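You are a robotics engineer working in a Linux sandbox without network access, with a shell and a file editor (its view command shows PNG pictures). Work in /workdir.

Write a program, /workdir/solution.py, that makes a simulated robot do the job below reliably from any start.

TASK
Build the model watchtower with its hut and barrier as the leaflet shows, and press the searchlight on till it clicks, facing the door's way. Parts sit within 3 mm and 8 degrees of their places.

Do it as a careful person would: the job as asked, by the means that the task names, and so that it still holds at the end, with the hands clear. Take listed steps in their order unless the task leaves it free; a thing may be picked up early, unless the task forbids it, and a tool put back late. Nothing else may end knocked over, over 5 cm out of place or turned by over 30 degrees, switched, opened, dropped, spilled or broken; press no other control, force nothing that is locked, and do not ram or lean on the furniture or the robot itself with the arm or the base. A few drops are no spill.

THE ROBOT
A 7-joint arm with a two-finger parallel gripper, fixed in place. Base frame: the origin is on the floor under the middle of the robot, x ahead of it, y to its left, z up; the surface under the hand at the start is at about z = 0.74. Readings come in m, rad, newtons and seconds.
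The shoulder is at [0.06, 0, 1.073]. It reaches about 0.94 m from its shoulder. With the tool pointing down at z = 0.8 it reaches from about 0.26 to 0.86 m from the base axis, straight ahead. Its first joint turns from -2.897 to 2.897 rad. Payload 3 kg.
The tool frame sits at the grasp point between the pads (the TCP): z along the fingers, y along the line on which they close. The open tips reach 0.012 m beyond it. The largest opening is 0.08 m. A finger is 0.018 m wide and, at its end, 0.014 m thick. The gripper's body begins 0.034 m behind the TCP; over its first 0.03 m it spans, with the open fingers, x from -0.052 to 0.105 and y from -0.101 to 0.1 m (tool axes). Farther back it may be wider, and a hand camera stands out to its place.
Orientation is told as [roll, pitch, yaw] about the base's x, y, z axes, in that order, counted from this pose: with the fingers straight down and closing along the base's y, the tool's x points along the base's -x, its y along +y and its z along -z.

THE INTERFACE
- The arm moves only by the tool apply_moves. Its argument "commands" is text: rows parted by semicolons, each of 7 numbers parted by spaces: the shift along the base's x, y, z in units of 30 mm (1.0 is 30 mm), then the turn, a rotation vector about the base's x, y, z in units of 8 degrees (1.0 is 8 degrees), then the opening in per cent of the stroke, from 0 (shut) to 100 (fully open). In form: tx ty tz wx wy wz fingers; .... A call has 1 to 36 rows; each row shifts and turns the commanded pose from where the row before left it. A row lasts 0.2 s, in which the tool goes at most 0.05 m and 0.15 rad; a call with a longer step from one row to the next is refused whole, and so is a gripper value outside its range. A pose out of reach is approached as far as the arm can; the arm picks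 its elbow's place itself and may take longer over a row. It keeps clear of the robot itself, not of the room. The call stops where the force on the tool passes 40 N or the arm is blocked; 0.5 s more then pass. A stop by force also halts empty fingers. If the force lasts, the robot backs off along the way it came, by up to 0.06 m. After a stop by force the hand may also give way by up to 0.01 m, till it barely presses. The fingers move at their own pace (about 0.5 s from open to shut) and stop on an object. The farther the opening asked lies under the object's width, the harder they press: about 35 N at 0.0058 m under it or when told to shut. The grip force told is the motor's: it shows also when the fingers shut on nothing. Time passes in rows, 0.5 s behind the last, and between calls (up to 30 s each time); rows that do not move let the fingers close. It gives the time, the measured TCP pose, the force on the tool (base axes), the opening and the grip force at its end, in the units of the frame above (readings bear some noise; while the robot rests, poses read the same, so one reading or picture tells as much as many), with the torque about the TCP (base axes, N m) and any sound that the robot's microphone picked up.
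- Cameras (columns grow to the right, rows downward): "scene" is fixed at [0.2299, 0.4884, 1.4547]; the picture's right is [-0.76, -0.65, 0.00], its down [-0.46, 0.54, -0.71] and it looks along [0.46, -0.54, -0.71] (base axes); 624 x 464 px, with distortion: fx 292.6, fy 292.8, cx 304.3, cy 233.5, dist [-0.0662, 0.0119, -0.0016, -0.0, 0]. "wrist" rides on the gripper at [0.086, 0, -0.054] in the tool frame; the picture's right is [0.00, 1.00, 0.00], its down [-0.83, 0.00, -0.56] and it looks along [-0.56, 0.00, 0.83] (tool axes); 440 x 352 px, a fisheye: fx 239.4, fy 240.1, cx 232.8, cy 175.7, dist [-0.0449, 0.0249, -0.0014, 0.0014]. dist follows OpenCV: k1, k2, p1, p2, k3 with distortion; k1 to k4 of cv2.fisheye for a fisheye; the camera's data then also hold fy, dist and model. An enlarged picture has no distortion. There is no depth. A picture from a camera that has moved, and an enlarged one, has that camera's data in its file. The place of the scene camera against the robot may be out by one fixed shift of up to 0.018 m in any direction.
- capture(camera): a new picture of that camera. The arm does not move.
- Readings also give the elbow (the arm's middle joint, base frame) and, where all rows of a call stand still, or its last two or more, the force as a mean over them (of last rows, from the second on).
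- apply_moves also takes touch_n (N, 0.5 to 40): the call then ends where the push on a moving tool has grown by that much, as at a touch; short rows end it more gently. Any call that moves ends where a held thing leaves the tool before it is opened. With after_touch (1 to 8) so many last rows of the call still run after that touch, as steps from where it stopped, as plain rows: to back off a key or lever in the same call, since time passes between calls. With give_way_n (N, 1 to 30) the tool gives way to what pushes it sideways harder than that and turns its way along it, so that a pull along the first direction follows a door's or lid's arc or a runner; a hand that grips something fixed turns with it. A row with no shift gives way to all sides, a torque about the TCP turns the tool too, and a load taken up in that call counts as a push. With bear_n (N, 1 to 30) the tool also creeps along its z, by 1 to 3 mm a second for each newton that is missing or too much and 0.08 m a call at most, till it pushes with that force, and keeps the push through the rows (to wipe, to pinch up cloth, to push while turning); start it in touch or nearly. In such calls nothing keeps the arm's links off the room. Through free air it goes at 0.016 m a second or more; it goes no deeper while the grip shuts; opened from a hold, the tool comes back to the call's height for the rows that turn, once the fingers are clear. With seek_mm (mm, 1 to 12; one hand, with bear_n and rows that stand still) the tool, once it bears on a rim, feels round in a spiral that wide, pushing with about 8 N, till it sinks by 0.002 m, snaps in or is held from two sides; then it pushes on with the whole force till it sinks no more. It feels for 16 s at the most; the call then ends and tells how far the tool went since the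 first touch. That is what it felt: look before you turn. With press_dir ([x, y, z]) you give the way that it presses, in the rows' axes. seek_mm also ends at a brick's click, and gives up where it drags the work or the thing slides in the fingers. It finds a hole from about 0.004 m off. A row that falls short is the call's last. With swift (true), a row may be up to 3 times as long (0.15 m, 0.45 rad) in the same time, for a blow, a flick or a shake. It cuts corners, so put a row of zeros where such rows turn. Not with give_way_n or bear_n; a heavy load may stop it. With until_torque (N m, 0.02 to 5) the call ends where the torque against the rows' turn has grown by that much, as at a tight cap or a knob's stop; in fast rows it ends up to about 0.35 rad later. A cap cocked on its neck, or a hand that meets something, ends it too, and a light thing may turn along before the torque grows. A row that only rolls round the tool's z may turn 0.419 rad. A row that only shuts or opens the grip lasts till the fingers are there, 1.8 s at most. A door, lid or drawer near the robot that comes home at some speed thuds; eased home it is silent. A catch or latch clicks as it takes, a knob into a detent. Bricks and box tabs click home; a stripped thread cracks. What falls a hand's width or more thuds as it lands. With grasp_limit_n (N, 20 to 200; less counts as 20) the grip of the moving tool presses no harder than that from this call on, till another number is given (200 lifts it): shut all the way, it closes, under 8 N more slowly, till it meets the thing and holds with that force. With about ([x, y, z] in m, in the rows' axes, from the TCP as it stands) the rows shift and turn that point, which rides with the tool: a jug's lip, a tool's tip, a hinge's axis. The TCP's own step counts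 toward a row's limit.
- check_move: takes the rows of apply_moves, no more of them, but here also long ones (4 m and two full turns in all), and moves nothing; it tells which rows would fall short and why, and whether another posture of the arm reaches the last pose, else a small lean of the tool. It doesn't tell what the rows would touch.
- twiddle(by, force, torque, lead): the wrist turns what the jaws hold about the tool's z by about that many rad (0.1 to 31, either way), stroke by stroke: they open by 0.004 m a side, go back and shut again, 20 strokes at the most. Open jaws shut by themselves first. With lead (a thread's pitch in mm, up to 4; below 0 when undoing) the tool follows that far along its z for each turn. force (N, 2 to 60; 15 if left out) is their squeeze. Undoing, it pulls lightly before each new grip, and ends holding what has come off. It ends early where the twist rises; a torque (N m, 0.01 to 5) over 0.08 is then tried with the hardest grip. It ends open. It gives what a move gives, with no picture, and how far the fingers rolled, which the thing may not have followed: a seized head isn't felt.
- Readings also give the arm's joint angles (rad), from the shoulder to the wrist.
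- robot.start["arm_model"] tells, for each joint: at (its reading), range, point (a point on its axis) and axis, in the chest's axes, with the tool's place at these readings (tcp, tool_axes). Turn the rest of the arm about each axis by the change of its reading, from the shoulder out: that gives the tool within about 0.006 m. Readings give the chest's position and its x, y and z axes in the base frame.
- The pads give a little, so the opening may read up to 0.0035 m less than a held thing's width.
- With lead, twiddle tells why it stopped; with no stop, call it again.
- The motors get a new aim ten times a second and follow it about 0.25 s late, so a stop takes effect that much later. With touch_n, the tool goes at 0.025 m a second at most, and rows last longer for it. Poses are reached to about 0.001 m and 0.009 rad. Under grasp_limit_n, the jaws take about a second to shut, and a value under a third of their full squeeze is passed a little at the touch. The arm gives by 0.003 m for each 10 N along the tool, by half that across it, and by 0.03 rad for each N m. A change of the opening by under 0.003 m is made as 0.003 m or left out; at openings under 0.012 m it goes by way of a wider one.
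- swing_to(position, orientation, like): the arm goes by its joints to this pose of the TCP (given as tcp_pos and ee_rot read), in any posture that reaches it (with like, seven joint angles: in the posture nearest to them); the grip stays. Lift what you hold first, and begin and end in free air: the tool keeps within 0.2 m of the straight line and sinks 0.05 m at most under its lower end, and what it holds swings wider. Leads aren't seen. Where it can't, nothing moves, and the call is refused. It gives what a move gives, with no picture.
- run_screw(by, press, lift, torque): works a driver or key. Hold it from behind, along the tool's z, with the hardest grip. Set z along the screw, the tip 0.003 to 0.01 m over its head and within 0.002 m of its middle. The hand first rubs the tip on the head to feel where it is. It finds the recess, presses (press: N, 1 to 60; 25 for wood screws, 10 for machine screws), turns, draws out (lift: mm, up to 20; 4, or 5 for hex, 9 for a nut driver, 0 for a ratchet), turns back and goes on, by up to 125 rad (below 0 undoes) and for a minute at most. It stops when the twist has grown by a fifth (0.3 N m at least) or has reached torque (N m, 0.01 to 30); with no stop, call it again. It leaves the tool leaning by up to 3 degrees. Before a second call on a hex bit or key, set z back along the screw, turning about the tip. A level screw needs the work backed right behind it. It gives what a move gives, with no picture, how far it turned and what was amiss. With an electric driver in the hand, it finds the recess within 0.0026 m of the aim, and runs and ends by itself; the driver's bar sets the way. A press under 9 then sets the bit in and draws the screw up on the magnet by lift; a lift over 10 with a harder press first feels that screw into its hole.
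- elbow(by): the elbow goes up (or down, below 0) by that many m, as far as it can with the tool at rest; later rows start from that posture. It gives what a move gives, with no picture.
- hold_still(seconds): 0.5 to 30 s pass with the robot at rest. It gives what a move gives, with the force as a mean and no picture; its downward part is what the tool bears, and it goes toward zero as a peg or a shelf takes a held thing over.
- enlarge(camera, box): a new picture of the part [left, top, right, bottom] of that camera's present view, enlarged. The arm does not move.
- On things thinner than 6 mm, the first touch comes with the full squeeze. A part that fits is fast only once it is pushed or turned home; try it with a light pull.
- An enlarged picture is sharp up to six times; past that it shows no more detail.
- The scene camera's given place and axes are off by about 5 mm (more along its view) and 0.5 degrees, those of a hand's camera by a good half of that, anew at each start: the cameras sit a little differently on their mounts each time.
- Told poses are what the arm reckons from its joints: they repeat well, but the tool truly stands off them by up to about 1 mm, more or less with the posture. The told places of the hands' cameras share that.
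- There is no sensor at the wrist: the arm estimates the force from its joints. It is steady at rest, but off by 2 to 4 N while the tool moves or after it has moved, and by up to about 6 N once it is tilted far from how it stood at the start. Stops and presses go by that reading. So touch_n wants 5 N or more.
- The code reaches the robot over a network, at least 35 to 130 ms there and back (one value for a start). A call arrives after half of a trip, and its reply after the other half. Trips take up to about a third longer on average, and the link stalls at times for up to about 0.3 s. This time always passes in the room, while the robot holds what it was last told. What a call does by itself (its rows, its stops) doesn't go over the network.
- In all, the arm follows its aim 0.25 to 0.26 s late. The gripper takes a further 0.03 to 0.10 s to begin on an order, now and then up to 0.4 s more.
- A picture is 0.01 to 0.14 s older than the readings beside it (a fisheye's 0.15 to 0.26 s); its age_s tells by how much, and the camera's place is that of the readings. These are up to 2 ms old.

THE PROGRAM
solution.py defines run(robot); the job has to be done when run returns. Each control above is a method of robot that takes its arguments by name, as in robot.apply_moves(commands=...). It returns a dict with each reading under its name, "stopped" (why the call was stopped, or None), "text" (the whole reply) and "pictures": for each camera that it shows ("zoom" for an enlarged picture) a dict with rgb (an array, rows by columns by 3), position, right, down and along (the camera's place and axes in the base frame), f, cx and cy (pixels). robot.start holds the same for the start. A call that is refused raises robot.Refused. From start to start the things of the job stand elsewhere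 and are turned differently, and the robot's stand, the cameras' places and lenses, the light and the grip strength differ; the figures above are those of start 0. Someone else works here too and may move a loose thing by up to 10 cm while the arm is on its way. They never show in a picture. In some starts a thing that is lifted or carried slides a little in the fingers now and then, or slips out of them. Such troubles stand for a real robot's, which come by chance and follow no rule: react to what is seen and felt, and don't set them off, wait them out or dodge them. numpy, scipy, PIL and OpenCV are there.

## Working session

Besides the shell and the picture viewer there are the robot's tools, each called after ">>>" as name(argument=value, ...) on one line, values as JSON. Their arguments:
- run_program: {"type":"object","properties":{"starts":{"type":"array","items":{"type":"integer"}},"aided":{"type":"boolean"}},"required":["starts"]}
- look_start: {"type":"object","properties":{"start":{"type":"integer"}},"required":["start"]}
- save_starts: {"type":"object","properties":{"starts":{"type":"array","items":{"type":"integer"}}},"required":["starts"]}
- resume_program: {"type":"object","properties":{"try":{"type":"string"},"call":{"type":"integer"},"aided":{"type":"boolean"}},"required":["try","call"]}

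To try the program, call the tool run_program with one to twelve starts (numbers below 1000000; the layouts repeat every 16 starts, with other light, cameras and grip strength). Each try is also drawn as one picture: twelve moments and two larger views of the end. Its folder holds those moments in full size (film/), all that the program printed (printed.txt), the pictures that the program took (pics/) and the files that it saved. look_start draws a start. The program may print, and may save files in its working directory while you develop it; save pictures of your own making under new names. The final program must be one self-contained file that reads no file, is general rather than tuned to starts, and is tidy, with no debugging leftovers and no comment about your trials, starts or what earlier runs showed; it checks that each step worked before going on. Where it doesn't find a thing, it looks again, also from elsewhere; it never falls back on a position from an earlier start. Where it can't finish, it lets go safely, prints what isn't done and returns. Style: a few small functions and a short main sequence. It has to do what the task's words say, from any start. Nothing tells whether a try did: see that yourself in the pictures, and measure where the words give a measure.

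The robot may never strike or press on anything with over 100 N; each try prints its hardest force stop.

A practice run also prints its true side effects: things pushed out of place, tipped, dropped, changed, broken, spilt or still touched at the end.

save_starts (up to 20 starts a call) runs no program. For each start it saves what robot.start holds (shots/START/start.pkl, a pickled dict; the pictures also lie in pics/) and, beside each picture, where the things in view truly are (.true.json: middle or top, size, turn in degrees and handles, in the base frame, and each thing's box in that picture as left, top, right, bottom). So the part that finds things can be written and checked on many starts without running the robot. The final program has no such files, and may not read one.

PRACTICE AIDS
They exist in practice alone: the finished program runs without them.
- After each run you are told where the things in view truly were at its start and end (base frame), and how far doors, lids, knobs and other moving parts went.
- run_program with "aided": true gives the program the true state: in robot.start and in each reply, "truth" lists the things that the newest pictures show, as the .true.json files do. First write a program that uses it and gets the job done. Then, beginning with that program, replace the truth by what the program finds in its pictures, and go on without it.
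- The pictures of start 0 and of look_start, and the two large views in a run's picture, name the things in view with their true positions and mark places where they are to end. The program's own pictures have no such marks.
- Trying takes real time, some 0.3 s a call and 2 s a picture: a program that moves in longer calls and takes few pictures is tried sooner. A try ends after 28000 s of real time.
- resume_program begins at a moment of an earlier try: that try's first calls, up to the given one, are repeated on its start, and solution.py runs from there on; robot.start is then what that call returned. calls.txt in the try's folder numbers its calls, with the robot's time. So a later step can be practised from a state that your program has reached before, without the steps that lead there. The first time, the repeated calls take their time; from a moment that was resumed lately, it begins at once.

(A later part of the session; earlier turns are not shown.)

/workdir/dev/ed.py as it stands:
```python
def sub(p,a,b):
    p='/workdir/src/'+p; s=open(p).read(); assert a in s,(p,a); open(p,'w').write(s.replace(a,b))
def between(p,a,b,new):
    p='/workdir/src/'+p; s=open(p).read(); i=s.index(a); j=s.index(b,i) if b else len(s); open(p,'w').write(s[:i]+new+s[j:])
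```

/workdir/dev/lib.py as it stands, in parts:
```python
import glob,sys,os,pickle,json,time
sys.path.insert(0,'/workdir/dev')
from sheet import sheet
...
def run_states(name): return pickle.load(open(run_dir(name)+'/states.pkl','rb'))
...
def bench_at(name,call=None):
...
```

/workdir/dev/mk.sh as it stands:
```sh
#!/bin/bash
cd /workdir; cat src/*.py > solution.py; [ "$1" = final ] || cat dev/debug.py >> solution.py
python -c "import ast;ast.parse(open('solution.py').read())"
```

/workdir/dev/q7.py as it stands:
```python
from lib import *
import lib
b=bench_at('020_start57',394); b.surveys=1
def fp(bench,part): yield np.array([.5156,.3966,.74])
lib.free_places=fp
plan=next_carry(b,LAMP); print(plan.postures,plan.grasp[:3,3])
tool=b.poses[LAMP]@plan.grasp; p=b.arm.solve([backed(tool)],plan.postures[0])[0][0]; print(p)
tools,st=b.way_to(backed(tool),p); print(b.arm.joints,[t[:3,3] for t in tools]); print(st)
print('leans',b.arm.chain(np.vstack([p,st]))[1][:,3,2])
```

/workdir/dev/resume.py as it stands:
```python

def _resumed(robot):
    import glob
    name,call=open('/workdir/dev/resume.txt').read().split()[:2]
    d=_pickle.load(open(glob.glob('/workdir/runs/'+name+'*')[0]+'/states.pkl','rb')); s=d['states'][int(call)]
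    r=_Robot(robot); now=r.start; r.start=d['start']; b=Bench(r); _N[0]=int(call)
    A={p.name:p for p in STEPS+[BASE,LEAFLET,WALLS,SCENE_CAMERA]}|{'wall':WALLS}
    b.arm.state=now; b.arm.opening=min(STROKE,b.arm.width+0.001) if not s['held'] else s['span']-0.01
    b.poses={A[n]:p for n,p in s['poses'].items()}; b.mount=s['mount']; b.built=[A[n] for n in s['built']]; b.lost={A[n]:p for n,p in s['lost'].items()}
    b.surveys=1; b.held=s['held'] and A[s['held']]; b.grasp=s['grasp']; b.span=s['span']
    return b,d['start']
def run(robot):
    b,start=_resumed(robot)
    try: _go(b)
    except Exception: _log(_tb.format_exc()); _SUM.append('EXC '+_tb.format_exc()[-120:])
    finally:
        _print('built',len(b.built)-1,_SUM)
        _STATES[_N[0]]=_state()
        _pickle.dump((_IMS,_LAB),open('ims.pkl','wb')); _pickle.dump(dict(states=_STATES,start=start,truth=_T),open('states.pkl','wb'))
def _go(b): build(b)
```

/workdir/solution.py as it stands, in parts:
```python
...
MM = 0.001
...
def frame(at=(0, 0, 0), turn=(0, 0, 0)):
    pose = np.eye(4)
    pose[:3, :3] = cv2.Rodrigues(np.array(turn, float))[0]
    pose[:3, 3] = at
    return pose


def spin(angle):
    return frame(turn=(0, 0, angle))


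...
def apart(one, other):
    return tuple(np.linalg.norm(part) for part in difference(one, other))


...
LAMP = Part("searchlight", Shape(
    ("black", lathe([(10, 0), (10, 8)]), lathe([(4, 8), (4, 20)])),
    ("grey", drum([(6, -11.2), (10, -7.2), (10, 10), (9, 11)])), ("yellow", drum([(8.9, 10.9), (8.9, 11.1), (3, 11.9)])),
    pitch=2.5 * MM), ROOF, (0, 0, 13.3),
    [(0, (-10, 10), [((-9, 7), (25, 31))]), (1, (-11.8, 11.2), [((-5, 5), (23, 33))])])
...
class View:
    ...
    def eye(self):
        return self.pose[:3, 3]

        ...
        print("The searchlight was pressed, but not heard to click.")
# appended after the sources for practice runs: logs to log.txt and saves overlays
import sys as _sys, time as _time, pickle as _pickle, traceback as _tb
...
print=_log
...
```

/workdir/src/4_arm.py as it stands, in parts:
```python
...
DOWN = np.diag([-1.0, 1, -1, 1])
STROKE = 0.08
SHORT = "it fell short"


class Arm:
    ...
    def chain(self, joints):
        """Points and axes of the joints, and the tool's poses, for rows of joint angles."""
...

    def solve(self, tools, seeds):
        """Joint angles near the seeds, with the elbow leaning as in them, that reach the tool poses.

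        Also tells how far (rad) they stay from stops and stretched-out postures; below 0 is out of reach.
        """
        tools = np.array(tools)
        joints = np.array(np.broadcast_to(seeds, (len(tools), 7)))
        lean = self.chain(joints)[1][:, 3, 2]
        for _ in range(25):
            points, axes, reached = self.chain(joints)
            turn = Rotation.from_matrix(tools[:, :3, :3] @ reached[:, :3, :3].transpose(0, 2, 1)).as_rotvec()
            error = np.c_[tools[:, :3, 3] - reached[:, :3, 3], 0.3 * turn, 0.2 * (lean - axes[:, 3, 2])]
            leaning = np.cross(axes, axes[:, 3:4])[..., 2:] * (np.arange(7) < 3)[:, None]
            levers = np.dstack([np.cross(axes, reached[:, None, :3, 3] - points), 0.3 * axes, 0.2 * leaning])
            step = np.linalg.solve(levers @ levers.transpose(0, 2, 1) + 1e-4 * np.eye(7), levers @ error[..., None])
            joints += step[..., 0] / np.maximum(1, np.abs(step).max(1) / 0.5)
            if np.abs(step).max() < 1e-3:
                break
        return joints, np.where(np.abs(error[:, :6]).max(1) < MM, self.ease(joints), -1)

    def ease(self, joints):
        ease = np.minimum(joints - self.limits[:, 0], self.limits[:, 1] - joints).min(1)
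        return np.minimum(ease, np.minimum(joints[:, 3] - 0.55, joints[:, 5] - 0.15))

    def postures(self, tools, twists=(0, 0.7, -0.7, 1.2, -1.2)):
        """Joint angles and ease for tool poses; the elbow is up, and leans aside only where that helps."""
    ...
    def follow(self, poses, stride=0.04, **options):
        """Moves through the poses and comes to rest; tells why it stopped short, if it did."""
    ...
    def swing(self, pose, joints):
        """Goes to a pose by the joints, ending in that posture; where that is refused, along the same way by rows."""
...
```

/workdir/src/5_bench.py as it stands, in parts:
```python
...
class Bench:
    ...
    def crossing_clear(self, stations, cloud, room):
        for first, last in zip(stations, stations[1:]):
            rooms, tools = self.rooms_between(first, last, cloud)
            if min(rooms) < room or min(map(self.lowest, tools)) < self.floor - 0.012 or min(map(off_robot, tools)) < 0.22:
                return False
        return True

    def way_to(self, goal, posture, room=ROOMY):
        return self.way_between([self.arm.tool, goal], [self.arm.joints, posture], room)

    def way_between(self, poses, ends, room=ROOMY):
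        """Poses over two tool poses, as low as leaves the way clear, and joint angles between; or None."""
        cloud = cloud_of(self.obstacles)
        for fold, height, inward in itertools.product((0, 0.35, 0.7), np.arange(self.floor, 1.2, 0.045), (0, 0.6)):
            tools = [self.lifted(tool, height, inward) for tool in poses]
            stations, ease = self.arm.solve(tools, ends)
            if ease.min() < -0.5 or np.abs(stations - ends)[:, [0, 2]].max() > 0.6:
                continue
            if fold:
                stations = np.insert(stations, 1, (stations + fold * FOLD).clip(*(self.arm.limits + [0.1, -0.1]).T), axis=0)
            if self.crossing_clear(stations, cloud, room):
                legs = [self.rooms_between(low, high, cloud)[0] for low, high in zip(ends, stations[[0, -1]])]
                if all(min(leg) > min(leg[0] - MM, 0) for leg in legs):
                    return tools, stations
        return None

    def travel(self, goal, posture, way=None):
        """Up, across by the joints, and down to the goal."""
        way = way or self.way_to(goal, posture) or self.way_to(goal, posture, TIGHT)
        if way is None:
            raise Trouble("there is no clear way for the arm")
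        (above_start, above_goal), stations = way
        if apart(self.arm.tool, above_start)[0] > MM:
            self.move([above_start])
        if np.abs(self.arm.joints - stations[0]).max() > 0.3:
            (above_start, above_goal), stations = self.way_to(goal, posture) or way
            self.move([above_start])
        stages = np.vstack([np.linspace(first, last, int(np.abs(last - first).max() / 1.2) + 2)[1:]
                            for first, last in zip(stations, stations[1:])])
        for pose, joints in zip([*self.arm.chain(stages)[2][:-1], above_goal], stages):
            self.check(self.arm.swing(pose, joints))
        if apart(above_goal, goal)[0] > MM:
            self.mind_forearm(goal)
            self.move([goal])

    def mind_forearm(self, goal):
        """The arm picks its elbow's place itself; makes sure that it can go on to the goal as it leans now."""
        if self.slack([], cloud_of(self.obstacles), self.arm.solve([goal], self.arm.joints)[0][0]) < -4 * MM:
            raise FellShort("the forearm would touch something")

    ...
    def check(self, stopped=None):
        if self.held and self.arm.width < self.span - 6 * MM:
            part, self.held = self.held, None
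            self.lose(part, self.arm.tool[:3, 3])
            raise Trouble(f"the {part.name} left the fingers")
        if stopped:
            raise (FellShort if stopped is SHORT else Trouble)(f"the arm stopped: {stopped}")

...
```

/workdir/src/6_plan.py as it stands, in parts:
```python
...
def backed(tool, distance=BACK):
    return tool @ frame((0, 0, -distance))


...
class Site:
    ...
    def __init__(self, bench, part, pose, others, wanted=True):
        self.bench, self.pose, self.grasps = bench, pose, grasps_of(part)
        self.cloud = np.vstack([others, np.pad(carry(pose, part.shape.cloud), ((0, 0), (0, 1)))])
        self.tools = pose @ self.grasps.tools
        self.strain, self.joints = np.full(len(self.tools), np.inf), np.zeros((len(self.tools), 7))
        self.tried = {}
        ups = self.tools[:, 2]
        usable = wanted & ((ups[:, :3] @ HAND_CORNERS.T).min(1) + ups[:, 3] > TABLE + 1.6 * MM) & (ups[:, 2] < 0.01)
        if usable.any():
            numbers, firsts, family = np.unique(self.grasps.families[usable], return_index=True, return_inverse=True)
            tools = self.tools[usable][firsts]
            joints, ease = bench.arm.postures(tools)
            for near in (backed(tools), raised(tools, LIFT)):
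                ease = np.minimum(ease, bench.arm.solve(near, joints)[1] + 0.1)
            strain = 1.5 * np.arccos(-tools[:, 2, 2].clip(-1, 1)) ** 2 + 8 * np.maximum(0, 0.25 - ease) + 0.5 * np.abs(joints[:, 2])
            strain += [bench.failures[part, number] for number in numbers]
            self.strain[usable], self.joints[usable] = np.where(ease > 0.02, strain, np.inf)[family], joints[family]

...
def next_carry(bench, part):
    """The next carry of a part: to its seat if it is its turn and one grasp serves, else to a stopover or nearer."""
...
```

>>> resume_program(try="021_start103", call=565, aided=true)

```text
start 103: the program ran to its end; ended at 1696 s after 367 calls; force stops 0; side effects: none; picture: runs/022_start103/film.png
truly, at the start (base frame, m): tower base middle [0.516, 0.029, 0.755], turned -43.0 degrees; door storey middle [0.84, -0.1, 0.77], turned 132.0 degrees; slit storey middle [0.779, 0.286, 0.763], turned 112.0 degrees; window storey middle [0.731, 0.116, 0.766], turned -4.0 degrees; tower ledge middle [0.505, 0.243, 0.751], turned 135.0 degrees; lookout cabin middle [0.647, 0.196, 0.762], turned -151.0 degrees; railed roof middle [0.485, -0.147, 0.752], turned 68.0 degrees; door stair middle [0.623, 0.366, 0.749], turned -171.0 degrees; sentry hut middle [0.754, 0.191, 0.764], turned -127.0 degrees; pointed roof middle [0.716, -0.032, 0.751], turned 132.0 degrees; striped barrier middle [0.699, -0.249, 0.752], turned -125.0 degrees; searchlight middle [0.744, 0.05, 0.75], turned -101.0 degrees
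truly, at the end (base frame, m): tower base middle [0.516, 0.029, 0.755], turned -43.0 degrees; door storey middle [0.504, 0.068, 0.792], turned -43.0 degrees; slit storey middle [0.504, 0.068, 0.837], turned 47.0 degrees; window storey middle [0.504, 0.069, 0.878], turned -43.0 degrees; tower ledge middle [0.504, 0.069, 0.908], turned 137.0 degrees; lookout cabin middle [0.504, 0.068, 0.933], turned -132.0 degrees; railed roof middle [0.504, 0.068, 0.959], turned 48.0 degrees; door stair middle [0.48, 0.043, 0.771], turned -44.0 degrees; sentry hut middle [0.57, 0.017, 0.786], turned -43.0 degrees; pointed roof middle [0.57, 0.017, 0.815], turned 137.0 degrees; striped barrier middle [0.512, -0.025, 0.774], turned -43.0 degrees; searchlight middle [0.494, 0.304, 0.759], turned 32.0 degrees
built 10 ['#574 the door storey does not sit where it should', '#693 the window storey left the fingers', '#712 the window storey left the fingers', 'stop:searchlight', 'stop:searchlight', '#887 the searchlight left the fingers', 'stop:searchlight', '#922 there is no clear way for the arm', '#927 there is no clear way for the arm', '#932 there is no clear way for the arm', "EXC  SystemError('dev limit')\n                                        ^^^^^^^^^^^^^^^^^^^^^^^^^^^^^^\nSystemError: dev limit\n"]
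```

```bash
cd /workdir && cut -c1-210 runs/022_start103/log.txt | grep -v " aim \| support \| held \|Trying" | sed -n '1,14p'; cut -c1-220 runs/022_start103/log.txt | grep -v " aim \| support \|Trying" | sed -n '/plan searchl/,/^932/p'
```

```text
566 784s after door storey [ 0.3 -0.1  0.7] [-0.4  0.1 -0.3] m0.82/0.43 [505.6  67.2 792.7] T[504  67 792] y46 t0
566 784s after door storey [ 0.3 -0.1  0.7] [-0.4  0.1 -0.3] m0.82/0.43 [505.6  67.2 792.7] T[504  67 792] y46 t0
574 813s after door storey [-0.2 -0.4  0.4] [ 0.2  0.1 -2.5] m0.61/0.86 [505.1  66.6 792.4] T[504  67 792] y46 t0
574 813s TROUBLE the door storey does not sit where it should
577 816s seen tower base [-0.7 -0.6 -0.5] [-0.2  0.1  0.3] m0.78/2.70 [516.   27.9 754.7] T[516  29 755] y-44 t0
578 816s after sentry hut [-0.  -0.4  0.8] [ 0.2 -0.2  0.1] m0.82/0.52 [570.5  14.8 787.3] T[570  16 786] y-43 t0
601 852s seen door storey [0. 0. 0.] [0. 0. 0.] m0.88/0.50 [505.   66.7 791.6] T[504  67 792] y46 t0
604 856s plan door storey FINAL grasp [ 0.   0.  41.7] z[-0.2  0.  -1. ] x[-1.   0.   0.2] span44 open60/60 goal[505.3  67.2 762. ] up1.0 j3 -0.0/-0.0 cpu34
608 868s take door storey [-0.   1.1  0.2] [-0.1  0.1  0.2] m0.83/0.54 [504.8  67.8 792.2] T[504  67 792] y46 t0
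611 873s grip 0.1 41.4 [0.9, 0.6, 0.0]
618 885s down T [-0.2  0.3  0.4] [-0.3  0.3 -0. ] [-0.3, 1.6, -1.7]
622 888s after door storey [-0.5  0.7  0.7] [-0.4  0.1  0.2] m0.85/0.54 [504.8  68.1 792.7] T[503  68 792] y-43 t0
625 893s after door storey [-0.6  1.2 -0.2] [ 0.  -0.1 -0.5] m0.63/0.98 [504.6  68.3 791.8] T[503  68 792] y-43 t0
625 893s plan pointed roof FINAL grasp [ 0.   0.  16.5] z[ 0.  0. -1.] x[-0. -1.  0.] span42 open58/58 goal[570.6  15.3 804. ] up1.0 j3 -0.0/-0.0 cpu43
831 1250s plan searchlight STOP grasp [ 7.5 -0.3 26. ] z[-1.   0.  -0.2] x[ 0.2 -0.  -1. ] span23 open39/39 goal[475.5 305.1 750.7] up0.0 j3 -0.0/-0.0 cpu120
835 1265s take searchlight [1.1 1.2 0.1] [-0.5  0.2 -0.6] m0.83/0.23 [745.5  49.4 750.3] T[744  50 750] y-101 t90
838 1271s grip -1.0 40.8 [0.3, 0.4, -0.9]
843 1277s held searchlight [-0.2 -0.1  0.3] [-0.1  1.6  0.2] m0.86/0.15
845 1281s held searchlight [-0.7  0.1  1. ] [-0.  -1.3  0.1] m0.80/0.15
846 1284s down T [-0.4  0.4  0.8] [-0.  -0.3  0. ] [0.5, -0.5, -0.6]
850 1288s after searchlight [-0.2  0.4  1.3] [-0.4  0.2  0.4] m0.74/0.24 [494.3 306.  751.9] T[494 305 750] y-73 t90
853 1291s plan searchlight STOP grasp [ 6.  -0.3 38. ] z[-0.6  0.  -0.8] x[ 0.8 -0.  -0.6] span23 open39/39 goal[454.3 365.7 740.7] up1.0 j3 -0.0/-0.0 cpu125
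858 1301s take searchlight [0.  0.6 0. ] [-0.5 -0.1  0.1] m0.87/0.25 [494.6 306.  750.8] T[494 305 750] y-73 t90
861 1306s grip -1.0 41.1 [0.4, 0.7, -1.7]
868 1318s held searchlight [ 2.1 -0.7  0.6] [ 0.1  0.5 -0.2] m0.72/0.18
870 1322s held searchlight [-0.5 -0.3 -0.6] [ 0.7 -0.3 -0.1] m0.72/0.18
871 1324s down T [ 0.1  0.4 -0.3] [0.2 0.  0.1] [-0.9, -0.1, -0.1]
875 1328s after searchlight [0.1 1.  0.1] [0.1 0.1 0.4] m0.81/0.25 [454.6 366.4 759.8] T[453 367 759] y40 t0
875 1328s plan searchlight FINAL grasp [ 0.  -0.3 27.5] z[-0.2  0.  -1. ] x[-1.   0.   0.2] span23 open39/39 goal[505.3  67.2 960.3] up1.0 j3 -0.0/-0.0 cpu127
882 1339s take searchlight [-1.6  1.8  0. ] [-0.   0.   0.3] m0.82/0.22 [452.9 367.2 759.7] T[453 367 759] y40 t0
885 1344s grip 0.1 40.8 [0.4, 2.0, -0.9]
  #887 apply_moves stopped in row 2: the held thing left the tool; the commanded pose is now the measured one 
887 1347s TROUBLE the searchlight left the fingers
898 1362s plan searchlight STOP grasp [-7.5 -0.3 36.5] z[ 0.6  0.  -0.8] x[-0.8  0.  -0.6] span23 open39/39 goal[494.3 305.7 740.7] up1.0 j3 -0.0/1.0 cpu135
903 1373s take searchlight [-0.4 -0.1 -0. ] [-0.7  0.3  0.8] m0.86/0.25 [463.3 397.2 750.2] T[464 398 750] y-28 t90
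906 1379s grip -1.0 40.9 [0.9, 1.6, 0.7]
914 1393s held searchlight [0.2 1.3 0.4] [-0.3 -0.7 -0.1] m0.81/0.18
916 1397s held searchlight [ 0.2 -0.2  0.4] [-0.4  0.1 -0. ] m0.82/0.18
917 1399s down T [-0.5 -0.2 -0. ] [ 0.2 -0.5  0.1] [0.9, 0.6, 0.3]
921 1403s after searchlight [-0.7 -0.7 -0.3] [0.1 0.1 0.3] m0.86/0.25 [493.9 304.7 759.4] T[494 304 759] y32 t0
921 1403s plan searchlight FINAL grasp [ 0.  -0.3 27.5] z[-0.2  0.  -1. ] x[ 1.  -0.  -0.2] span23 open39/39 goal[505.3  67.2 960.3] up1.0 j3 -0.0/-0.0 cpu138
922 1404s TROUBLE there is no clear way for the arm
923 1404s after railed roof [0. 0. 0.] [0. 0. 0.] m0.00/0.00 [505.3  67.2 958.8] T[504  68 959] y48 t0
923 1404s after railed roof [0. 0. 0.] [0. 0. 0.] m0.00/0.00 [505.3  67.2 958.8] T[504  68 959] y48 t0
923 1404s after railed roof [0. 0. 0.] [0. 0. 0.] m0.00/0.00 [505.3  67.2 958.8] T[504  68 959] y48 t0
923 1404s after railed roof [0. 0. 0.] [0. 0. 0.] m0.00/0.00 [505.3  67.2 958.8] T[504  68 959] y48 t0
924 1404s after striped barrier [0. 0. 0.] [0. 0. 0.] m0.00/0.00 [512.6 -26.6 774. ] T[512 -25 774] y-43 t0
924 1404s after striped barrier [0. 0. 0.] [0. 0. 0.] m0.00/0.00 [512.6 -26.6 774. ] T[512 -25 774] y-43 t0
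924 1404s after striped barrier [0. 0. 0.] [0. 0. 0.] m0.00/0.00 [512.6 -26.6 774. ] T[512 -25 774] y-43 t0
924 1404s after striped barrier [0. 0. 0.] [0. 0. 0.] m0.00/0.00 [512.6 -26.6 774. ] T[512 -25 774] y-43 t0
925 1404s after door stair [0. 0. 0.] [0. 0. 0.] m0.00/0.00 [481.1  42.1 771. ] T[480  43 771] y-44 t0
925 1404s after door stair [0. 0. 0.] [0. 0. 0.] m0.00/0.00 [481.1  42.1 771. ] T[480  43 771] y-44 t0
925 1404s after door stair [0. 0. 0.] [0. 0. 0.] m0.00/0.00 [481.1  42.1 771. ] T[480  43 771] y-44 t0
925 1404s after door stair [0. 0. 0.] [0. 0. 0.] m0.00/0.00 [481.1  42.1 771. ] T[480  43 771] y-44 t0
926 1404s after pointed roof [0. 0. 0.] [0. 0. 0.] m0.00/0.00 [570.6  15.3 815.5] T[570  17 815] y137 t0
926 1404s after pointed roof [0. 0. 0.] [0. 0. 0.] m0.00/0.00 [570.6  15.3 815.5] T[570  17 815] y137 t0
926 1404s after pointed roof [0. 0. 0.] [0. 0. 0.] m0.00/0.00 [570.6  15.3 815.5] T[570  17 815] y137 t0
926 1404s after pointed roof [0. 0. 0.] [0. 0. 0.] m0.00/0.00 [570.6  15.3 815.5] T[570  17 815] y137 t0
926 1404s plan searchlight FINAL grasp [ 0.   0.5 28. ] z[-0.  -0.2 -1. ] x[-0.  -1.   0.2] span20 open36/36 goal[505.3  67.2 960.3] up1.0 j3 -0.0/-0.0 cpu424
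927 1555s TROUBLE there is no clear way for the arm
928 1555s after railed roof [0. 0. 0.] [0. 0. 0.] m0.00/0.00 [505.3  67.2 958.8] T[504  68 959] y48 t0
928 1555s after railed roof [0. 0. 0.] [0. 0. 0.] m0.00/0.00 [505.3  67.2 958.8] T[504  68 959] y48 t0
928 1555s after railed roof [0. 0. 0.] [0. 0. 0.] m0.00/0.00 [505.3  67.2 958.8] T[504  68 959] y48 t0
928 1555s after railed roof [0. 0. 0.] [0. 0. 0.] m0.00/0.00 [505.3  67.2 958.8] T[504  68 959] y48 t0
929 1555s after striped barrier [0. 0. 0.] [0. 0. 0.] m0.00/0.00 [512.6 -26.6 774. ] T[512 -25 774] y-43 t0
929 1555s after striped barrier [0. 0. 0.] [0. 0. 0.] m0.00/0.00 [512.6 -26.6 774. ] T[512 -25 774] y-43 t0
929 1555s after striped barrier [0. 0. 0.] [0. 0. 0.] m0.00/0.00 [512.6 -26.6 774. ] T[512 -25 774] y-43 t0
929 1555s after striped barrier [0. 0. 0.] [0. 0. 0.] m0.00/0.00 [512.6 -26.6 774. ] T[512 -25 774] y-43 t0
930 1555s after door stair [0. 0. 0.] [0. 0. 0.] m0.00/0.00 [481.1  42.1 771. ] T[480  43 771] y-44 t0
930 1555s after door stair [0. 0. 0.] [0. 0. 0.] m0.00/0.00 [481.1  42.1 771. ] T[480  43 771] y-44 t0
930 1555s after door stair [0. 0. 0.] [0. 0. 0.] m0.00/0.00 [481.1  42.1 771. ] T[480  43 771] y-44 t0
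930 1555s after door stair [0. 0. 0.] [0. 0. 0.] m0.00/0.00 [481.1  42.1 771. ] T[480  43 771] y-44 t0
931 1555s after pointed roof [0. 0. 0.] [0. 0. 0.] m0.00/0.00 [570.6  15.3 815.5] T[570  17 815] y137 t0
931 1555s after pointed roof [0. 0. 0.] [0. 0. 0.] m0.00/0.00 [570.6  15.3 815.5] T[570  17 815] y137 t0
931 1555s after pointed roof [0. 0. 0.] [0. 0. 0.] m0.00/0.00 [570.6  15.3 815.5] T[570  17 815] y137 t0
931 1555s after pointed roof [0. 0. 0.] [0. 0. 0.] m0.00/0.00 [570.6  15.3 815.5] T[570  17 815] y137 t0
931 1555s plan searchlight FINAL grasp [ 0.   0.5 28. ] z[ 0.   0.2 -1. ] x[-0.  -1.  -0.2] span20 open36/36 goal[505.3  67.2 960.3] up1.0 j3 -0.0/-0.0 cpu718
932 1696s TROUBLE there is no clear way for the arm
```

```bash
cd /workdir && cat > tmp/e.py <<'E'
import sys; sys.path.insert(0,'/workdir/dev')
from ed import *
between('4_arm.py','    def solve(','    def ease(','''    def solve(self, tools, seeds):
        """Joint angles near the seeds, with the upper arm twisted as in them, that reach the tool poses.

        Also tells how far (rad) they stay from stops and stretched-out postures; below 0 is out of reach.
        """
        tools = np.array(tools)
        joints = np.array(np.broadcast_to(seeds, (len(tools), 7)))
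        for _ in range(25):
            points, axes, reached = self.chain(joints)
            turn = Rotation.from_matrix(tools[:, :3, :3] @ reached[:, :3, :3].transpose(0, 2, 1)).as_rotvec()
            error = np.c_[tools[:, :3, 3] - reached[:, :3, 3], 0.3 * turn]
            levers = np.dstack([np.cross(axes, reached[:, None, :3, 3] - points), 0.3 * axes])
            levers[:, TWIST] = 0
            step = np.linalg.solve(levers @ levers.transpose(0, 2, 1) + 1e-4 * np.eye(7), levers @ error[..., None])
            joints += step[..., 0] / np.maximum(1, np.abs(step).max(1) / 0.5)
            if np.abs(step).max() < 1e-3:
                break
        return joints, np.where(np.abs(error).max(1) < MM, self.ease(joints), -1)

''')
sub('4_arm.py','STROKE = 0.08\n','STROKE = 0.08\nTWIST = 2  # the joint that leans the elbow aside\n')
sub('6_plan.py','np.abs(joints[:, 2])','np.abs(joints[:, TWIST])')
sub('5_bench.py','''            if ease.min() < -0.5 or np.abs(stations - ends)[:, [0, 2]].max() > 0.6:
                continue
''','')
sub('5_bench.py','            if self.crossing_clear(','            if ease.min() > -0.5 and self.crossing_clear(')
between('5_bench.py','        (above_start, above_goal), stations = way\n','    def mind_forearm(','''        (above_start, above_goal), stations = way
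        self.glide(above_start, stations[0])
        if np.abs(self.arm.joints - stations[0]).max() > 0.3:
            (above_start, above_goal), stations = self.way_to(goal, posture) or way
            self.glide(above_start, stations[0])
        stages = np.vstack([np.linspace(first, last, int(np.abs(last - first).max() / 1.2) + 2)[1:]
                            for first, last in zip(stations, stations[1:])])
        for pose, joints in zip([*self.arm.chain(stages)[2][:-1], above_goal], stages):
            self.check(self.arm.swing(pose, joints))
        self.glide(goal, posture)

    def glide(self, pose, joints):
        """Goes straight to a near pose; with a leaning elbow by the joints, as rows would not keep its lean."""
        if apart(self.arm.tool, pose)[0] > 2 * MM:
            self.check(self.arm.swing(pose, joints) if abs(joints[TWIST]) > 0.4 else self.arm.follow([pose]))

''')
E
python tmp/e.py; cat > dev/q13.py <<'E'
from lib import *
b=bench_at('022_start103',921); b.surveys=1; print(b.arm.joints)
plan=next_carry(b,LAMP); tool=b.poses[LAMP]@plan.grasp; p=b.arm.solve([backed(tool)],plan.postures[0])[0][0]
t,st=b.way_to(backed(tool),p); print(st,p)
# reach coverage: random tool poses
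r=np.random.default_rng(0); tools=[frame((r.uniform(.3,.95),0,r.uniform(.75,1.)))@spin(r.uniform(-np.pi,np.pi))@frame(turn=(0,r.uniform(0,1.4),0))@spin(np.pi*r.integers(2))@DOWN for _ in range(3000)]
t=time.time(); j,e=b.arm.postures(tools); print((e>.02).mean(),(e>.2).mean(),time.time()-t,np.unique(j[e>.02,2].round(1),return_counts=True))
E
OMP_NUM_THREADS=1 python dev/q13.py; OMP_NUM_THREADS=1 python dev/q7.py; python - <<'E'
import re
s=open('/workdir/solution.py').read(); i=s.index('# appended after'); open('/workdir/tmp/old.py','w').write(s[:i])
E
cat > dev/q14.py <<'E'
from lib import *
import lib
old={}; exec(open('/workdir/tmp/old.py').read(),old)
d=run_states('022_start103')
class R: start=d['start']
a=old['Arm'](R)
r=np.random.default_rng(0); tools=[frame((r.uniform(.3,.95),0,r.uniform(.75,1.)))@spin(r.uniform(-np.pi,np.pi))@frame(turn=(0,r.uniform(0,1.4),0))@spin(np.pi*r.integers(2))@DOWN for _ in range(3000)]
j,e=a.postures(tools); print('old',(e>.02).mean(),(e>.2).mean())
E
OMP_NUM_THREADS=1 python dev/q14.py
```

```text
[-0.88  1.02  1.2   2.54 -2.47  0.72  1.66]
[[-0.75  0.41  1.2   2.5  -2.41  0.3   2.09]
 [ 0.61  0.35  0.    2.11  0.01  0.85  0.05]] [0.61 0.45 0.   2.11 0.01 0.75 0.04]
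0.7556666666666667 0.637 0.7354652881622314 (array([-1.2, -0.7,  0. ,  0.7,  1.2]), array([ 119,  116, 1702,  137,  193]))
(array([-0.72,  0.74,  0.7 ,  2.19, -0.98,  0.56, -1.76]), array([ 0.72,  0.7 ,  0.  ,  1.95,  0.  ,  0.49, -0.33])) [ 0.01 -0.    0.02]
[-0.68  0.52  0.7   2.27 -0.67  0.55 -1.96]
[ 0.92 -0.1   0.01  2.2   0.02  1.22  0.08] [array([0.34, 0.38, 1.05]), array([0.58, 0.04, 1.01])]
[[ 0.92 -0.1   0.01  2.2   0.02  1.22  0.08]
 [-0.63  0.    0.7   2.24 -0.01  0.9  -2.41]]
leans [ 0.32 -0.    0.  ]
old 0.7676666666666667 0.6583333333333333
```

```bash
cd /workdir && echo "022_start103 921" > dev/resume.txt; dev/mk.sh; cat dev/resume.py >> solution.py; sed -n '1,3p;$p' runs/022_start103/calls.txt
```

```text
1 0.0 s enlarge
2 1.2 s swing_to
3 1.2 s enlarge
932 1695.8 s apply_moves
```

>>> resume_program(try="022_start103", call=921, aided=true)

```text
start 103: the program ran to its end; ended at 1892 s after 279 calls; force stops 0; side effects: none; picture: runs/023_start103/film.png
truly, at the start (base frame, m): tower base middle [0.516, 0.029, 0.755], turned -43.0 degrees; door storey middle [0.84, -0.1, 0.77], turned 132.0 degrees; slit storey middle [0.779, 0.286, 0.763], turned 112.0 degrees; window storey middle [0.731, 0.116, 0.766], turned -4.0 degrees; tower ledge middle [0.505, 0.243, 0.751], turned 135.0 degrees; lookout cabin middle [0.647, 0.196, 0.762], turned -151.0 degrees; railed roof middle [0.485, -0.147, 0.752], turned 68.0 degrees; door stair middle [0.623, 0.366, 0.749], turned -171.0 degrees; sentry hut middle [0.754, 0.191, 0.764], turned -127.0 degrees; pointed roof middle [0.716, -0.032, 0.751], turned 132.0 degrees; striped barrier middle [0.699, -0.249, 0.752], turned -125.0 degrees; searchlight middle [0.744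, 0.05, 0.75], turned -101.0 degrees
truly, at the end (base frame, m): tower base middle [0.516, 0.03, 0.755], turned -44.0 degrees; door storey middle [0.504, 0.069, 0.792], turned 45.0 degrees; slit storey middle [0.504, 0.069, 0.837], turned 44.0 degrees; window storey middle [0.713, 0.023, 0.762], turned -133.0 degrees; tower ledge middle [0.505, 0.068, 0.863], turned 134.0 degrees; lookout cabin middle [0.505, 0.068, 0.888], turned -136.0 degrees; railed roof middle [0.505, 0.068, 0.914], turned 44.0 degrees; door stair middle [0.481, 0.044, 0.771], turned -43.0 degrees; sentry hut middle [0.57, 0.017, 0.786], turned -44.0 degrees; pointed roof middle [0.57, 0.018, 0.815], turned 136.0 degrees; striped barrier middle [0.512, -0.024, 0.774], turned -44.0 degrees; searchlight middle [0.783, 0.096, 0.751], turned 137.0 degrees; leaflet middle [0.929, 0.159, 0.873], turned -91.0 degrees
built 4 ['#928 the searchlight is not where it was', '#937 no grasp reaches the searchlight', "EXC  if _N[0]>1200: raise SystemError('dev calls')\n                   ^^^^^^^^^^^^^^^^^^^^^^^^^^^^^^\nSystemError: dev calls\n"]
```

```bash
cd /workdir && cut -c1-190 runs/023_start103/log.txt | grep -v " aim \| support \|Trying" | awk '!/ after /||!s[$1]++' | head -50; sed -n '560,570p' runs/023_start103/calls.txt | tr '\n' '|'; echo; sed -n '560,570p' runs/022_start103/calls.txt | tr '\n' '|'; echo; sed -n '921p' runs/022_start103/calls.txt runs/023_start103/calls.txt;  sed -n '921p' runs/023_start103/calls.txt
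```

```text
921 1400s plan searchlight FINAL grasp [ 0.  -0.3 27.5] z[-0.2  0.  -1. ] x[-1.   0.   0.2] span23 open39/39 goal[505.3  67.2 960.3] up1.0 j3 0.0/0.0 cpu2
  ~923 like [-0.7  0.4  1.2  2.5 -2.4  0.3  2.1] got [-0.9  0.6  1.3  2.5 -2.3  0.4  1.9] from [-0.9  1.   1.2  2.5 -2.5  0.7  1.7]
928 1410s take searchlight [-2.1 -4.1  0. ] [-0.   0.   0.1] m0.14/0.22 [492.4 301.4 759.7] T[783  96 751] y137 t84
928 1410s TROUBLE the searchlight is not where it was
937 1423s plan searchlight None cpu9
937 1423s TROUBLE no grasp reaches the searchlight
940 1432s seen tower base [-0.9 -0.8  0.4] [-0.3  0.2 -0.1] m0.88/1.90 [515.8  27.8 755.6] T[516  30 755] y-44 t0
941 1432s after railed roof [-0.3  0.1 -1.1] [ 0.5  0.3 -1.3] m0.17/0.91 [505.1  67.2 957.6] T[505  68 914] y44 t0
943 1434s after railed roof [ 1.1  1.9 -2.1] [ 1.2  0.1 -0.9] m0.16/1.78 [506.4  68.9 956.6] T[505  68 914] y44 t0
945 1436s after railed roof [-0.1  0.4 -0.5] [ 0.5 -0.4 -1.2] m0.15/2.84 [505.2  67.5 958.3] T[505  68 914] y44 t0
949 1443s after railed roof [-0.2  0.2 -0.2] [0.1 0.  0.1] m0.15/3.82 [505.1  67.3 958.6] T[505  68 914] y44 t0
950 1443s after lookout cabin [ 1.2 -0.7 -0.6] [-0.  -1.3 -1.5] m0.30/0.81 [506.1  66.4 932.4] T[505  68 888] y-136 t0
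953 1448s after lookout cabin [-0.3  0.2  1.4] [ 0.1 -0.7 -1. ] m0.25/1.58 [504.8  67.3 934.4] T[505  68 888] y-136 t0
955 1451s after lookout cabin [-0.4  0.2  1.2] [ 0.6  0.3 -0.8] m0.25/2.49 [505.   67.1 934.2] T[505  68 888] y-136 t0
959 1458s after lookout cabin [0.1 0.1 1. ] [ 0.7 -0.9 -1. ] m0.27/3.39 [505.1  67.  934. ] T[505  68 888] y-136 t0
960 1458s after tower ledge [ 2.1 -1.1 -2.2] [ 1.3 -1.  -0.6] m0.37/0.54 [507.2  65.8 905.8] T[505  68 863] y134 t0
963 1462s after tower ledge [-0.   0.6  0.6] [ 2.2 -0.1 -0.8] m0.34/1.00 [505.3  67.3 908.6] T[505  68 863] y134 t0
965 1465s after tower ledge [-0.5  0.6  1.2] [ 1.2  0.5 -1.6] m0.33/1.52 [504.9  67.5 909.2] T[505  68 863] y134 t0
969 1472s after tower ledge [-0.5  0.5  1.1] [ 1.8 -0.1 -0.9] m0.31/2.05 [504.8  67.4 909.1] T[505  68 863] y134 t0
970 1472s after striped barrier [ 0.4  1.1 -0.5] [-0.8 -0.5 -0.3] m0.91/0.39 [513.  -25.1 773.1] T[512 -24 774] y-44 t0
971 1472s after window storey [ 0.  -0.7 -1.2] [ 0.8 -0.7 -0.7] m0.39/0.57 [505.   66.1 877.3] T[713  23 762] y-133 t90
974 1477s after window storey [-0.  -1.5  1.5] [-1.3 -2.2 -1.1] m0.32/1.12 [504.3  66.3 880. ] T[713  23 762] y-133 t90
976 1479s after window storey [ 0.  -0.8 -0.2] [-0.5 -0.3  0. ] m0.26/1.65 [505.2  66.6 878.3] T[713  23 762] y-133 t90
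982 1490s after window storey [ 0.  -0.4 -0.4] [ 0.1 -0.8  0.4] m0.30/2.21 [505.   66.7 878.1] T[713  23 762] y-133 t90
983 1490s after door stair [ 0.5  1.6 -0.1] [ 0.3 -0.2  0.6] m0.80/0.23 [481.6  43.6 770.9] T[481  44 771] y-43 t0
984 1490s after slit storey [-2.5  2.5  4.5] [ 1.6 -0.6 -0.5] m0.48/0.61 [502.5  69.  841.5] T[504  69 837] y44 t0
989 1498s after slit storey [-1.1  1.4  2.2] [ 1.4 -0.9 -1.5] m0.41/1.07 [503.8  68.  839.2] T[504  69 837] y44 t0
993 1504s after slit storey [-0.6  0.7  0.7] [ 0.9 -0.4 -2.4] m0.39/1.63 [504.5  67.5 837.7] T[504  69 837] y44 t0
999 1516s after slit storey [-0.8  0.7  0.4] [ 0.5 -0.4 -1.8] m0.41/2.20 [504.4  67.7 837.4] T[504  69 837] y44 t0
1000 1516s after pointed roof [ 0.3 -0.4 -0. ] [-0.2  0.2 -1.3] m0.42/0.29 [570.9  14.9 815.5] T[570  18 815] y136 t0
1006 1527s after pointed roof [-1.   0.6  2.8] [-0.6  0.3  0.1] m0.55/0.64 [569.7  16.1 818.4] T[570  18 815] y136 t0
1007 1527s after door storey [-0.3  2.2 -1. ] [-0.9  0.1 -1.2] m0.53/0.49 [505.   69.8 790.9] T[504  69 792] y45 t0
1068 1646s seen railed roof [0. 0. 0.] [0. 0. 0.] m0.76/0.47 [452.6  49.5 771.9] T[505  68 914] y44 t0
1074 1655s seen lookout cabin [0. 0. 0.] [0. 0. 0.] m0.63/0.66 [444.6  44.6 781. ] T[505  68 888] y-136 t0
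1080 1664s seen tower ledge [0. 0. 0.] [0. 0. 0.] m0.68/0.29 [454.8  47.8 773.1] T[505  68 863] y134 t0
1169 1839s seen lookout cabin [0. 0. 0.] [0. 0. 0.] m0.62/0.70 [556.2 -14.6 785.3] T[505  68 888] y-136 t0
1177 1852s seen tower ledge [0. 0. 0.] [0. 0. 0.] m0.79/0.37 [537.3 -29.9 768.6] T[505  68 863] y134 t0
Traceback (most recent call last):
  File "solution.py", line 1758, in run
    try: _go(b)
         ~~~^^^
  File "solution.py", line 1764, in _go
    def _go(b): build(b)
                ~~~~~^^^
  File "solution.py", line 1650, in build
    advance(bench)
    ~~~~~~~^^^^^^^
  File "solution.py", line 1624, in advance
    find_lost(bench)
    ~~~~~~~~~^^^^^^^
560 778.0 s enlarge|561 781.0 s apply_moves|562 781.9 s apply_moves|563 783.5 s apply_moves|564 784.4 s apply_moves|565 784.5 s enlarge|566 784.6 s enlarge|567 802.3 s apply_moves|568 803.8 s swing_to|569 805.9 s swing_to|570 808.1 s swing_to|
560 778.0 s enlarge|561 781.0 s apply_moves|562 781.9 s apply_moves|563 783.5 s apply_moves|564 784.4 s apply_moves|565 784.5 s enlarge|566 784.6 s enlarge|567 802.3 s apply_moves|568 803.8 s swing_to|569 805.9 s swing_to|570 808.1 s swing_to|
921 1402.8 s enlarge
921 1399.8 s enlarge
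```

View /workdir/runs/023_start103/film.png

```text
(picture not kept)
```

```bash
cd /workdir && dev/mk.sh && rm -rf runs/00[2-9]_* runs/01[0-7]_* && ls runs
```

```text
018_start48
018_start49
018_start50
018_start52
019_start54
019_start64
019_start66
019_start68
020_start56
020_start57
020_start82
020_start84
021_start101
021_start103
021_start106
021_start97
021_start98
021_start99
022_start103
023_start103
```

>>> run_program(starts=[122,107,108,109,110,111], aided=true)

```text
start 122: the program ran to its end; ended at 688 s after 436 calls; force stops 0; side effects: none; picture: runs/024_start122/film.png
truly, at the start (base frame, m): tower base middle [0.594, 0.236, 0.755], turned -1.0 degrees; door storey middle [0.751, 0.059, 0.77], turned 43.0 degrees; slit storey middle [0.532, 0.418, 0.763], turned -10.0 degrees; window storey middle [0.651, 0.117, 0.766], turned -11.0 degrees; tower ledge middle [0.721, 0.441, 0.751], turned -94.0 degrees; lookout cabin middle [0.756, 0.353, 0.762], turned 80.0 degrees; railed roof middle [0.492, -0.088, 0.752], turned 145.0 degrees; door stair middle [0.504, 0.355, 0.749], turned -41.0 degrees; sentry hut middle [0.635, 0.553, 0.764], turned 173.0 degrees; pointed roof middle [0.885, -0.031, 0.751], turned -167.0 degrees; striped barrier middle [0.595, -0.044, 0.752], turned 175.0 degrees; searchlight middle [0.685, -0.082, 0.75], turned 69.0 degrees
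truly, at the end (base frame, m): tower base middle [0.594, 0.237, 0.755], turned -2.0 degrees; door storey middle [0.56, 0.258, 0.792], turned -2.0 degrees; slit storey middle [0.56, 0.258, 0.837], turned -2.0 degrees; window storey middle [0.56, 0.258, 0.878], turned -1.0 degrees; tower ledge middle [0.56, 0.258, 0.908], turned -91.0 degrees; lookout cabin middle [0.56, 0.258, 0.933], turned 89.0 degrees; railed roof middle [0.561, 0.259, 0.959], turned 179.0 degrees; door stair middle [0.559, 0.223, 0.771], turned -2.0 degrees; sentry hut middle [0.643, 0.263, 0.786], turned -2.0 degrees; pointed roof middle [0.643, 0.263, 0.815], turned -92.0 degrees; striped barrier middle [0.628, 0.194, 0.774], turned -2.0 degrees; searchlight middle [0.561, 0.258, 0.979], turned -1.0 degrees
cpu 102 built 11 ['drag:roof', 'stop:stair', '#265 the window storey is not where it was', 'stop:searchlight']

start 107: the program ran to its end; ended at 1713 s after 999 calls; force stops 0; side effects: none; picture: runs/024_start107/film.png
truly, at the start (base frame, m): tower base middle [0.729, 0.183, 0.755], turned -90.0 degrees; door storey middle [0.565, -0.144, 0.77], turned -94.0 degrees; slit storey middle [0.563, 0.452, 0.763], turned 146.0 degrees; window storey middle [0.599, 0.092, 0.766], turned -8.0 degrees; tower ledge middle [0.528, 0.339, 0.751], turned -58.0 degrees; lookout cabin middle [0.76, 0.355, 0.762], turned -94.0 degrees; railed roof middle [0.704, 0.017, 0.752], turned -120.0 degrees; door stair middle [0.751, 0.467, 0.749], turned -28.0 degrees; sentry hut middle [0.572, 0.209, 0.764], turned -122.0 degrees; pointed roof middle [0.547, -0.073, 0.751], turned -114.0 degrees; striped barrier middle [0.473, 0.041, 0.752], turned -29.0 degrees; searchlight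 middle [0.651, -0.164, 0.75], turned 127.0 degrees
truly, at the end (base frame, m): tower base middle [0.732, 0.184, 0.755], turned -90.0 degrees; door storey middle [0.752, 0.219, 0.792], turned -90.0 degrees; slit storey middle [0.817, 0.22, 0.773], turned 180.0 degrees; window storey middle [0.571, 0.195, 0.762], turned 176.0 degrees; tower ledge middle [0.528, 0.339, 0.751], turned -58.0 degrees; lookout cabin middle [0.76, 0.355, 0.762], turned -94.0 degrees; railed roof middle [0.704, 0.017, 0.752], turned -120.0 degrees; door stair middle [0.717, 0.219, 0.771], turned -90.0 degrees; sentry hut middle [0.76, 0.136, 0.786], turned -90.0 degrees; pointed roof middle [0.76, 0.136, 0.815], turned 0.0 degrees; striped barrier middle [0.473, 0.041, 0.752], turned -29.0 degrees; searchlight middle [0.651, -0.164, 0.75], turned 127.0 degrees; leaflet middle [0.928, 0.165, 0.873], turned -90.0 degrees
cpu 379 built 1 ['#311 the window storey does not sit where it should', '#412 the slit storey does not sit where it should', '#510 the door storey does not go down', 'stop:storey', '#605 the slit storey is not where it was', '#770 the sentry hut is not to be seen', '#893 the sentry hut is not to be seen', '#999 the sentry hut is not to be seen', 'EXC SystemError: dev limit']

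start 108: the program ran to its end; ended at 662 s after 410 calls; force stops 0; side effects: none; picture: runs/024_start108/film.png
truly, at the start (base frame, m): tower base middle [0.522, 0.255, 0.755], turned -64.0 degrees; door storey middle [0.418, -0.065, 0.77], turned -52.0 degrees; slit storey middle [0.708, 0.475, 0.763], turned -140.0 degrees; window storey middle [0.761, 0.014, 0.766], turned -140.0 degrees; tower ledge middle [0.506, 0.437, 0.751], turned -59.0 degrees; lookout cabin middle [0.685, 0.287, 0.762], turned -79.0 degrees; railed roof middle [0.661, -0.191, 0.752], turned 33.0 degrees; door stair middle [0.653, 0.146, 0.749], turned -41.0 degrees; sentry hut middle [0.754, 0.294, 0.764], turned 167.0 degrees; pointed roof middle [0.568, 0.1, 0.751], turned -71.0 degrees; striped barrier middle [0.819, -0.169, 0.752], turned -88.0 degrees; searchlight middle [0.528, -0.087, 0.75], turned 20.0 degrees
truly, at the end (base frame, m): tower base middle [0.522, 0.255, 0.755], turned -64.0 degrees; door storey middle [0.525, 0.296, 0.792], turned -64.0 degrees; slit storey middle [0.525, 0.296, 0.837], turned -65.0 degrees; window storey middle [0.525, 0.296, 0.878], turned -65.0 degrees; tower ledge middle [0.525, 0.296, 0.908], turned -65.0 degrees; lookout cabin middle [0.525, 0.296, 0.933], turned -65.0 degrees; railed roof middle [0.525, 0.296, 0.959], turned 115.0 degrees; door stair middle [0.493, 0.28, 0.771], turned -65.0 degrees; sentry hut middle [0.568, 0.224, 0.786], turned -65.0 degrees; pointed roof middle [0.568, 0.224, 0.815], turned -65.0 degrees; striped barrier middle [0.499, 0.206, 0.774], turned -65.0 degrees; searchlight middle [0.524, 0.296, 0.979], turned -65.0 degrees; leaflet middle [0.925, 0.172, 0.873], turned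 -88.0 degrees
cpu 96 built 11 ['stop:stair', 'stop:searchlight']

start 109: the program ran to its end; ended at 646 s after 408 calls; force stops 0; side effects: none; picture: runs/024_start109/film.png
truly, at the start (base frame, m): tower base middle [0.397, 0.583, 0.755], turned -50.0 degrees; door storey middle [0.305, 0.722, 0.77], turned -27.0 degrees; slit storey middle [0.22, 0.569, 0.763], turned 84.0 degrees; window storey middle [0.54, 0.41, 0.766], turned -42.0 degrees; tower ledge middle [0.551, 0.533, 0.751], turned 58.0 degrees; lookout cabin middle [0.224, 0.796, 0.762], turned 124.0 degrees; railed roof middle [0.428, 0.741, 0.752], turned -108.0 degrees; door stair middle [0.16, 0.653, 0.749], turned -82.0 degrees; sentry hut middle [0.375, 0.433, 0.764], turned -78.0 degrees; pointed roof middle [0.482, 0.675, 0.751], turned 13.0 degrees; striped barrier middle [0.344, 0.345, 0.752], turned 158.0 degrees; searchlight middle [0.588, 0.467, 0.75], turned -175.0 degrees
truly, at the end (base frame, m): tower base middle [0.397, 0.583, 0.755], turned -50.0 degrees; door storey middle [0.39, 0.623, 0.792], turned -50.0 degrees; slit storey middle [0.39, 0.623, 0.837], turned 40.0 degrees; window storey middle [0.39, 0.623, 0.878], turned -50.0 degrees; tower ledge middle [0.39, 0.624, 0.908], turned 40.0 degrees; lookout cabin middle [0.391, 0.624, 0.933], turned 130.0 degrees; railed roof middle [0.391, 0.624, 0.959], turned -140.0 degrees; door stair middle [0.363, 0.6, 0.771], turned -51.0 degrees; sentry hut middle [0.449, 0.564, 0.786], turned -50.0 degrees; pointed roof middle [0.449, 0.564, 0.815], turned 39.0 degrees; striped barrier middle [0.387, 0.529, 0.774], turned -51.0 degrees; searchlight middle [0.39, 0.624, 0.979], turned -51.0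 degrees
cpu 88 built 11 ['stop:roof', 'stop:searchlight']

start 110: the program ran to its end; ended at 906 s after 582 calls; force stops 0; side effects: none; picture: runs/024_start110/film.png
truly, at the start (base frame, m): tower base middle [0.693, 0.151, 0.755], turned 25.0 degrees; door storey middle [0.519, 0.132, 0.77], turned 149.0 degrees; slit storey middle [0.763, 0.38, 0.763], turned -136.0 degrees; window storey middle [0.757, -0.17, 0.766], turned 106.0 degrees; tower ledge middle [0.593, 0.496, 0.751], turned -168.0 degrees; lookout cabin middle [0.5, 0.228, 0.762], turned -123.0 degrees; railed roof middle [0.584, -0.104, 0.752], turned 8.0 degrees; door stair middle [0.585, 0.278, 0.749], turned -30.0 degrees; sentry hut middle [0.458, 0.503, 0.764], turned 54.0 degrees; pointed roof middle [0.661, 0.381, 0.751], turned 166.0 degrees; striped barrier middle [0.759, -0.015, 0.752], turned 139.0 degrees; searchlight middle [0.42, 0.164, 0.75], turned -180.0 degrees
truly, at the end (base frame, m): tower base middle [0.693, 0.151, 0.755], turned 24.0 degrees; door storey middle [0.652, 0.155, 0.792], turned 24.0 degrees; slit storey middle [0.653, 0.155, 0.837], turned -66.0 degrees; window storey middle [0.653, 0.155, 0.878], turned 115.0 degrees; tower ledge middle [0.593, 0.496, 0.751], turned -168.0 degrees; lookout cabin middle [0.5, 0.228, 0.762], turned -123.0 degrees; railed roof middle [0.584, -0.104, 0.752], turned 8.0 degrees; sentry hut middle [0.725, 0.196, 0.786], turned 24.0 degrees; pointed roof middle [0.725, 0.196, 0.815], turned 114.0 degrees; striped barrier middle [0.466, 0.395, 0.752], turned 60.0 degrees; searchlight middle [0.42, 0.164, 0.75], turned -180.0 degrees
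cpu 132 built 6 ['stop:stair', 'stop:barrier', 'stop:barrier', 'stop:barrier', 'stop:barrier', 'stop:barrier', 'stop:barrier', 'stop:barrier', 'stop:barrier', 'stop:barrier', 'stop:barrier']

start 111: the program ran to its end; ended at 422 s after 258 calls; force stops 0; side effects: none; picture: runs/024_start111/film.png
truly, at the start (base frame, m): tower base middle [0.707, 0.252, 0.755], turned -103.0 degrees; door storey middle [0.826, 0.021, 0.77], turned 124.0 degrees; slit storey middle [0.708, 0.512, 0.763], turned 42.0 degrees; window storey middle [0.412, 0.25, 0.766], turned -105.0 degrees; tower ledge middle [0.692, 0.415, 0.751], turned 57.0 degrees; lookout cabin middle [0.537, 0.405, 0.762], turned -130.0 degrees; railed roof middle [0.61, -0.083, 0.752], turned 102.0 degrees; door stair middle [0.697, 0.597, 0.749], turned -154.0 degrees; sentry hut middle [0.479, 0.523, 0.764], turned 115.0 degrees; pointed roof middle [0.492, 0.113, 0.751], turned 178.0 degrees; striped barrier middle [0.562, 0.309, 0.752], turned -157.0 degrees; searchlight middle [0.652, 0.018, 0.75], turned 121.0 degrees
truly, at the end (base frame, m): tower base middle [0.707, 0.252, 0.755], turned -103.0 degrees; door storey middle [0.734, 0.281, 0.792], turned -103.0 degrees; slit storey middle [0.734, 0.282, 0.837], turned -13.0 degrees; window storey middle [0.412, 0.25, 0.766], turned -105.0 degrees; tower ledge middle [0.692, 0.415, 0.751], turned 57.0 degrees; lookout cabin middle [0.537, 0.405, 0.762], turned -130.0 degrees; railed roof middle [0.61, -0.083, 0.752], turned 102.0 degrees; door stair middle [0.723, 0.617, 0.749], turned -122.0 degrees; sentry hut middle [0.723, 0.199, 0.786], turned -103.0 degrees; pointed roof middle [0.723, 0.199, 0.815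], turned 167.0 degrees; striped barrier middle [0.562, 0.309, 0.752], turned -157.0 degrees; searchlight middle [0.652, 0.018, 0.75], turned 121.0 degrees
cpu 86 built 4 ['drag:stair', '#209 the slit storey is not where it was', '#237 no grasp reaches the door stair', '#242 no grasp reaches the door stair', '#246 no grasp reaches the door stair', '#250 no grasp reaches the door stair', '#254 no grasp reaches the door stair', '#258 no grasp reaches the door stair', 'EXC SystemError: dev limit']
```

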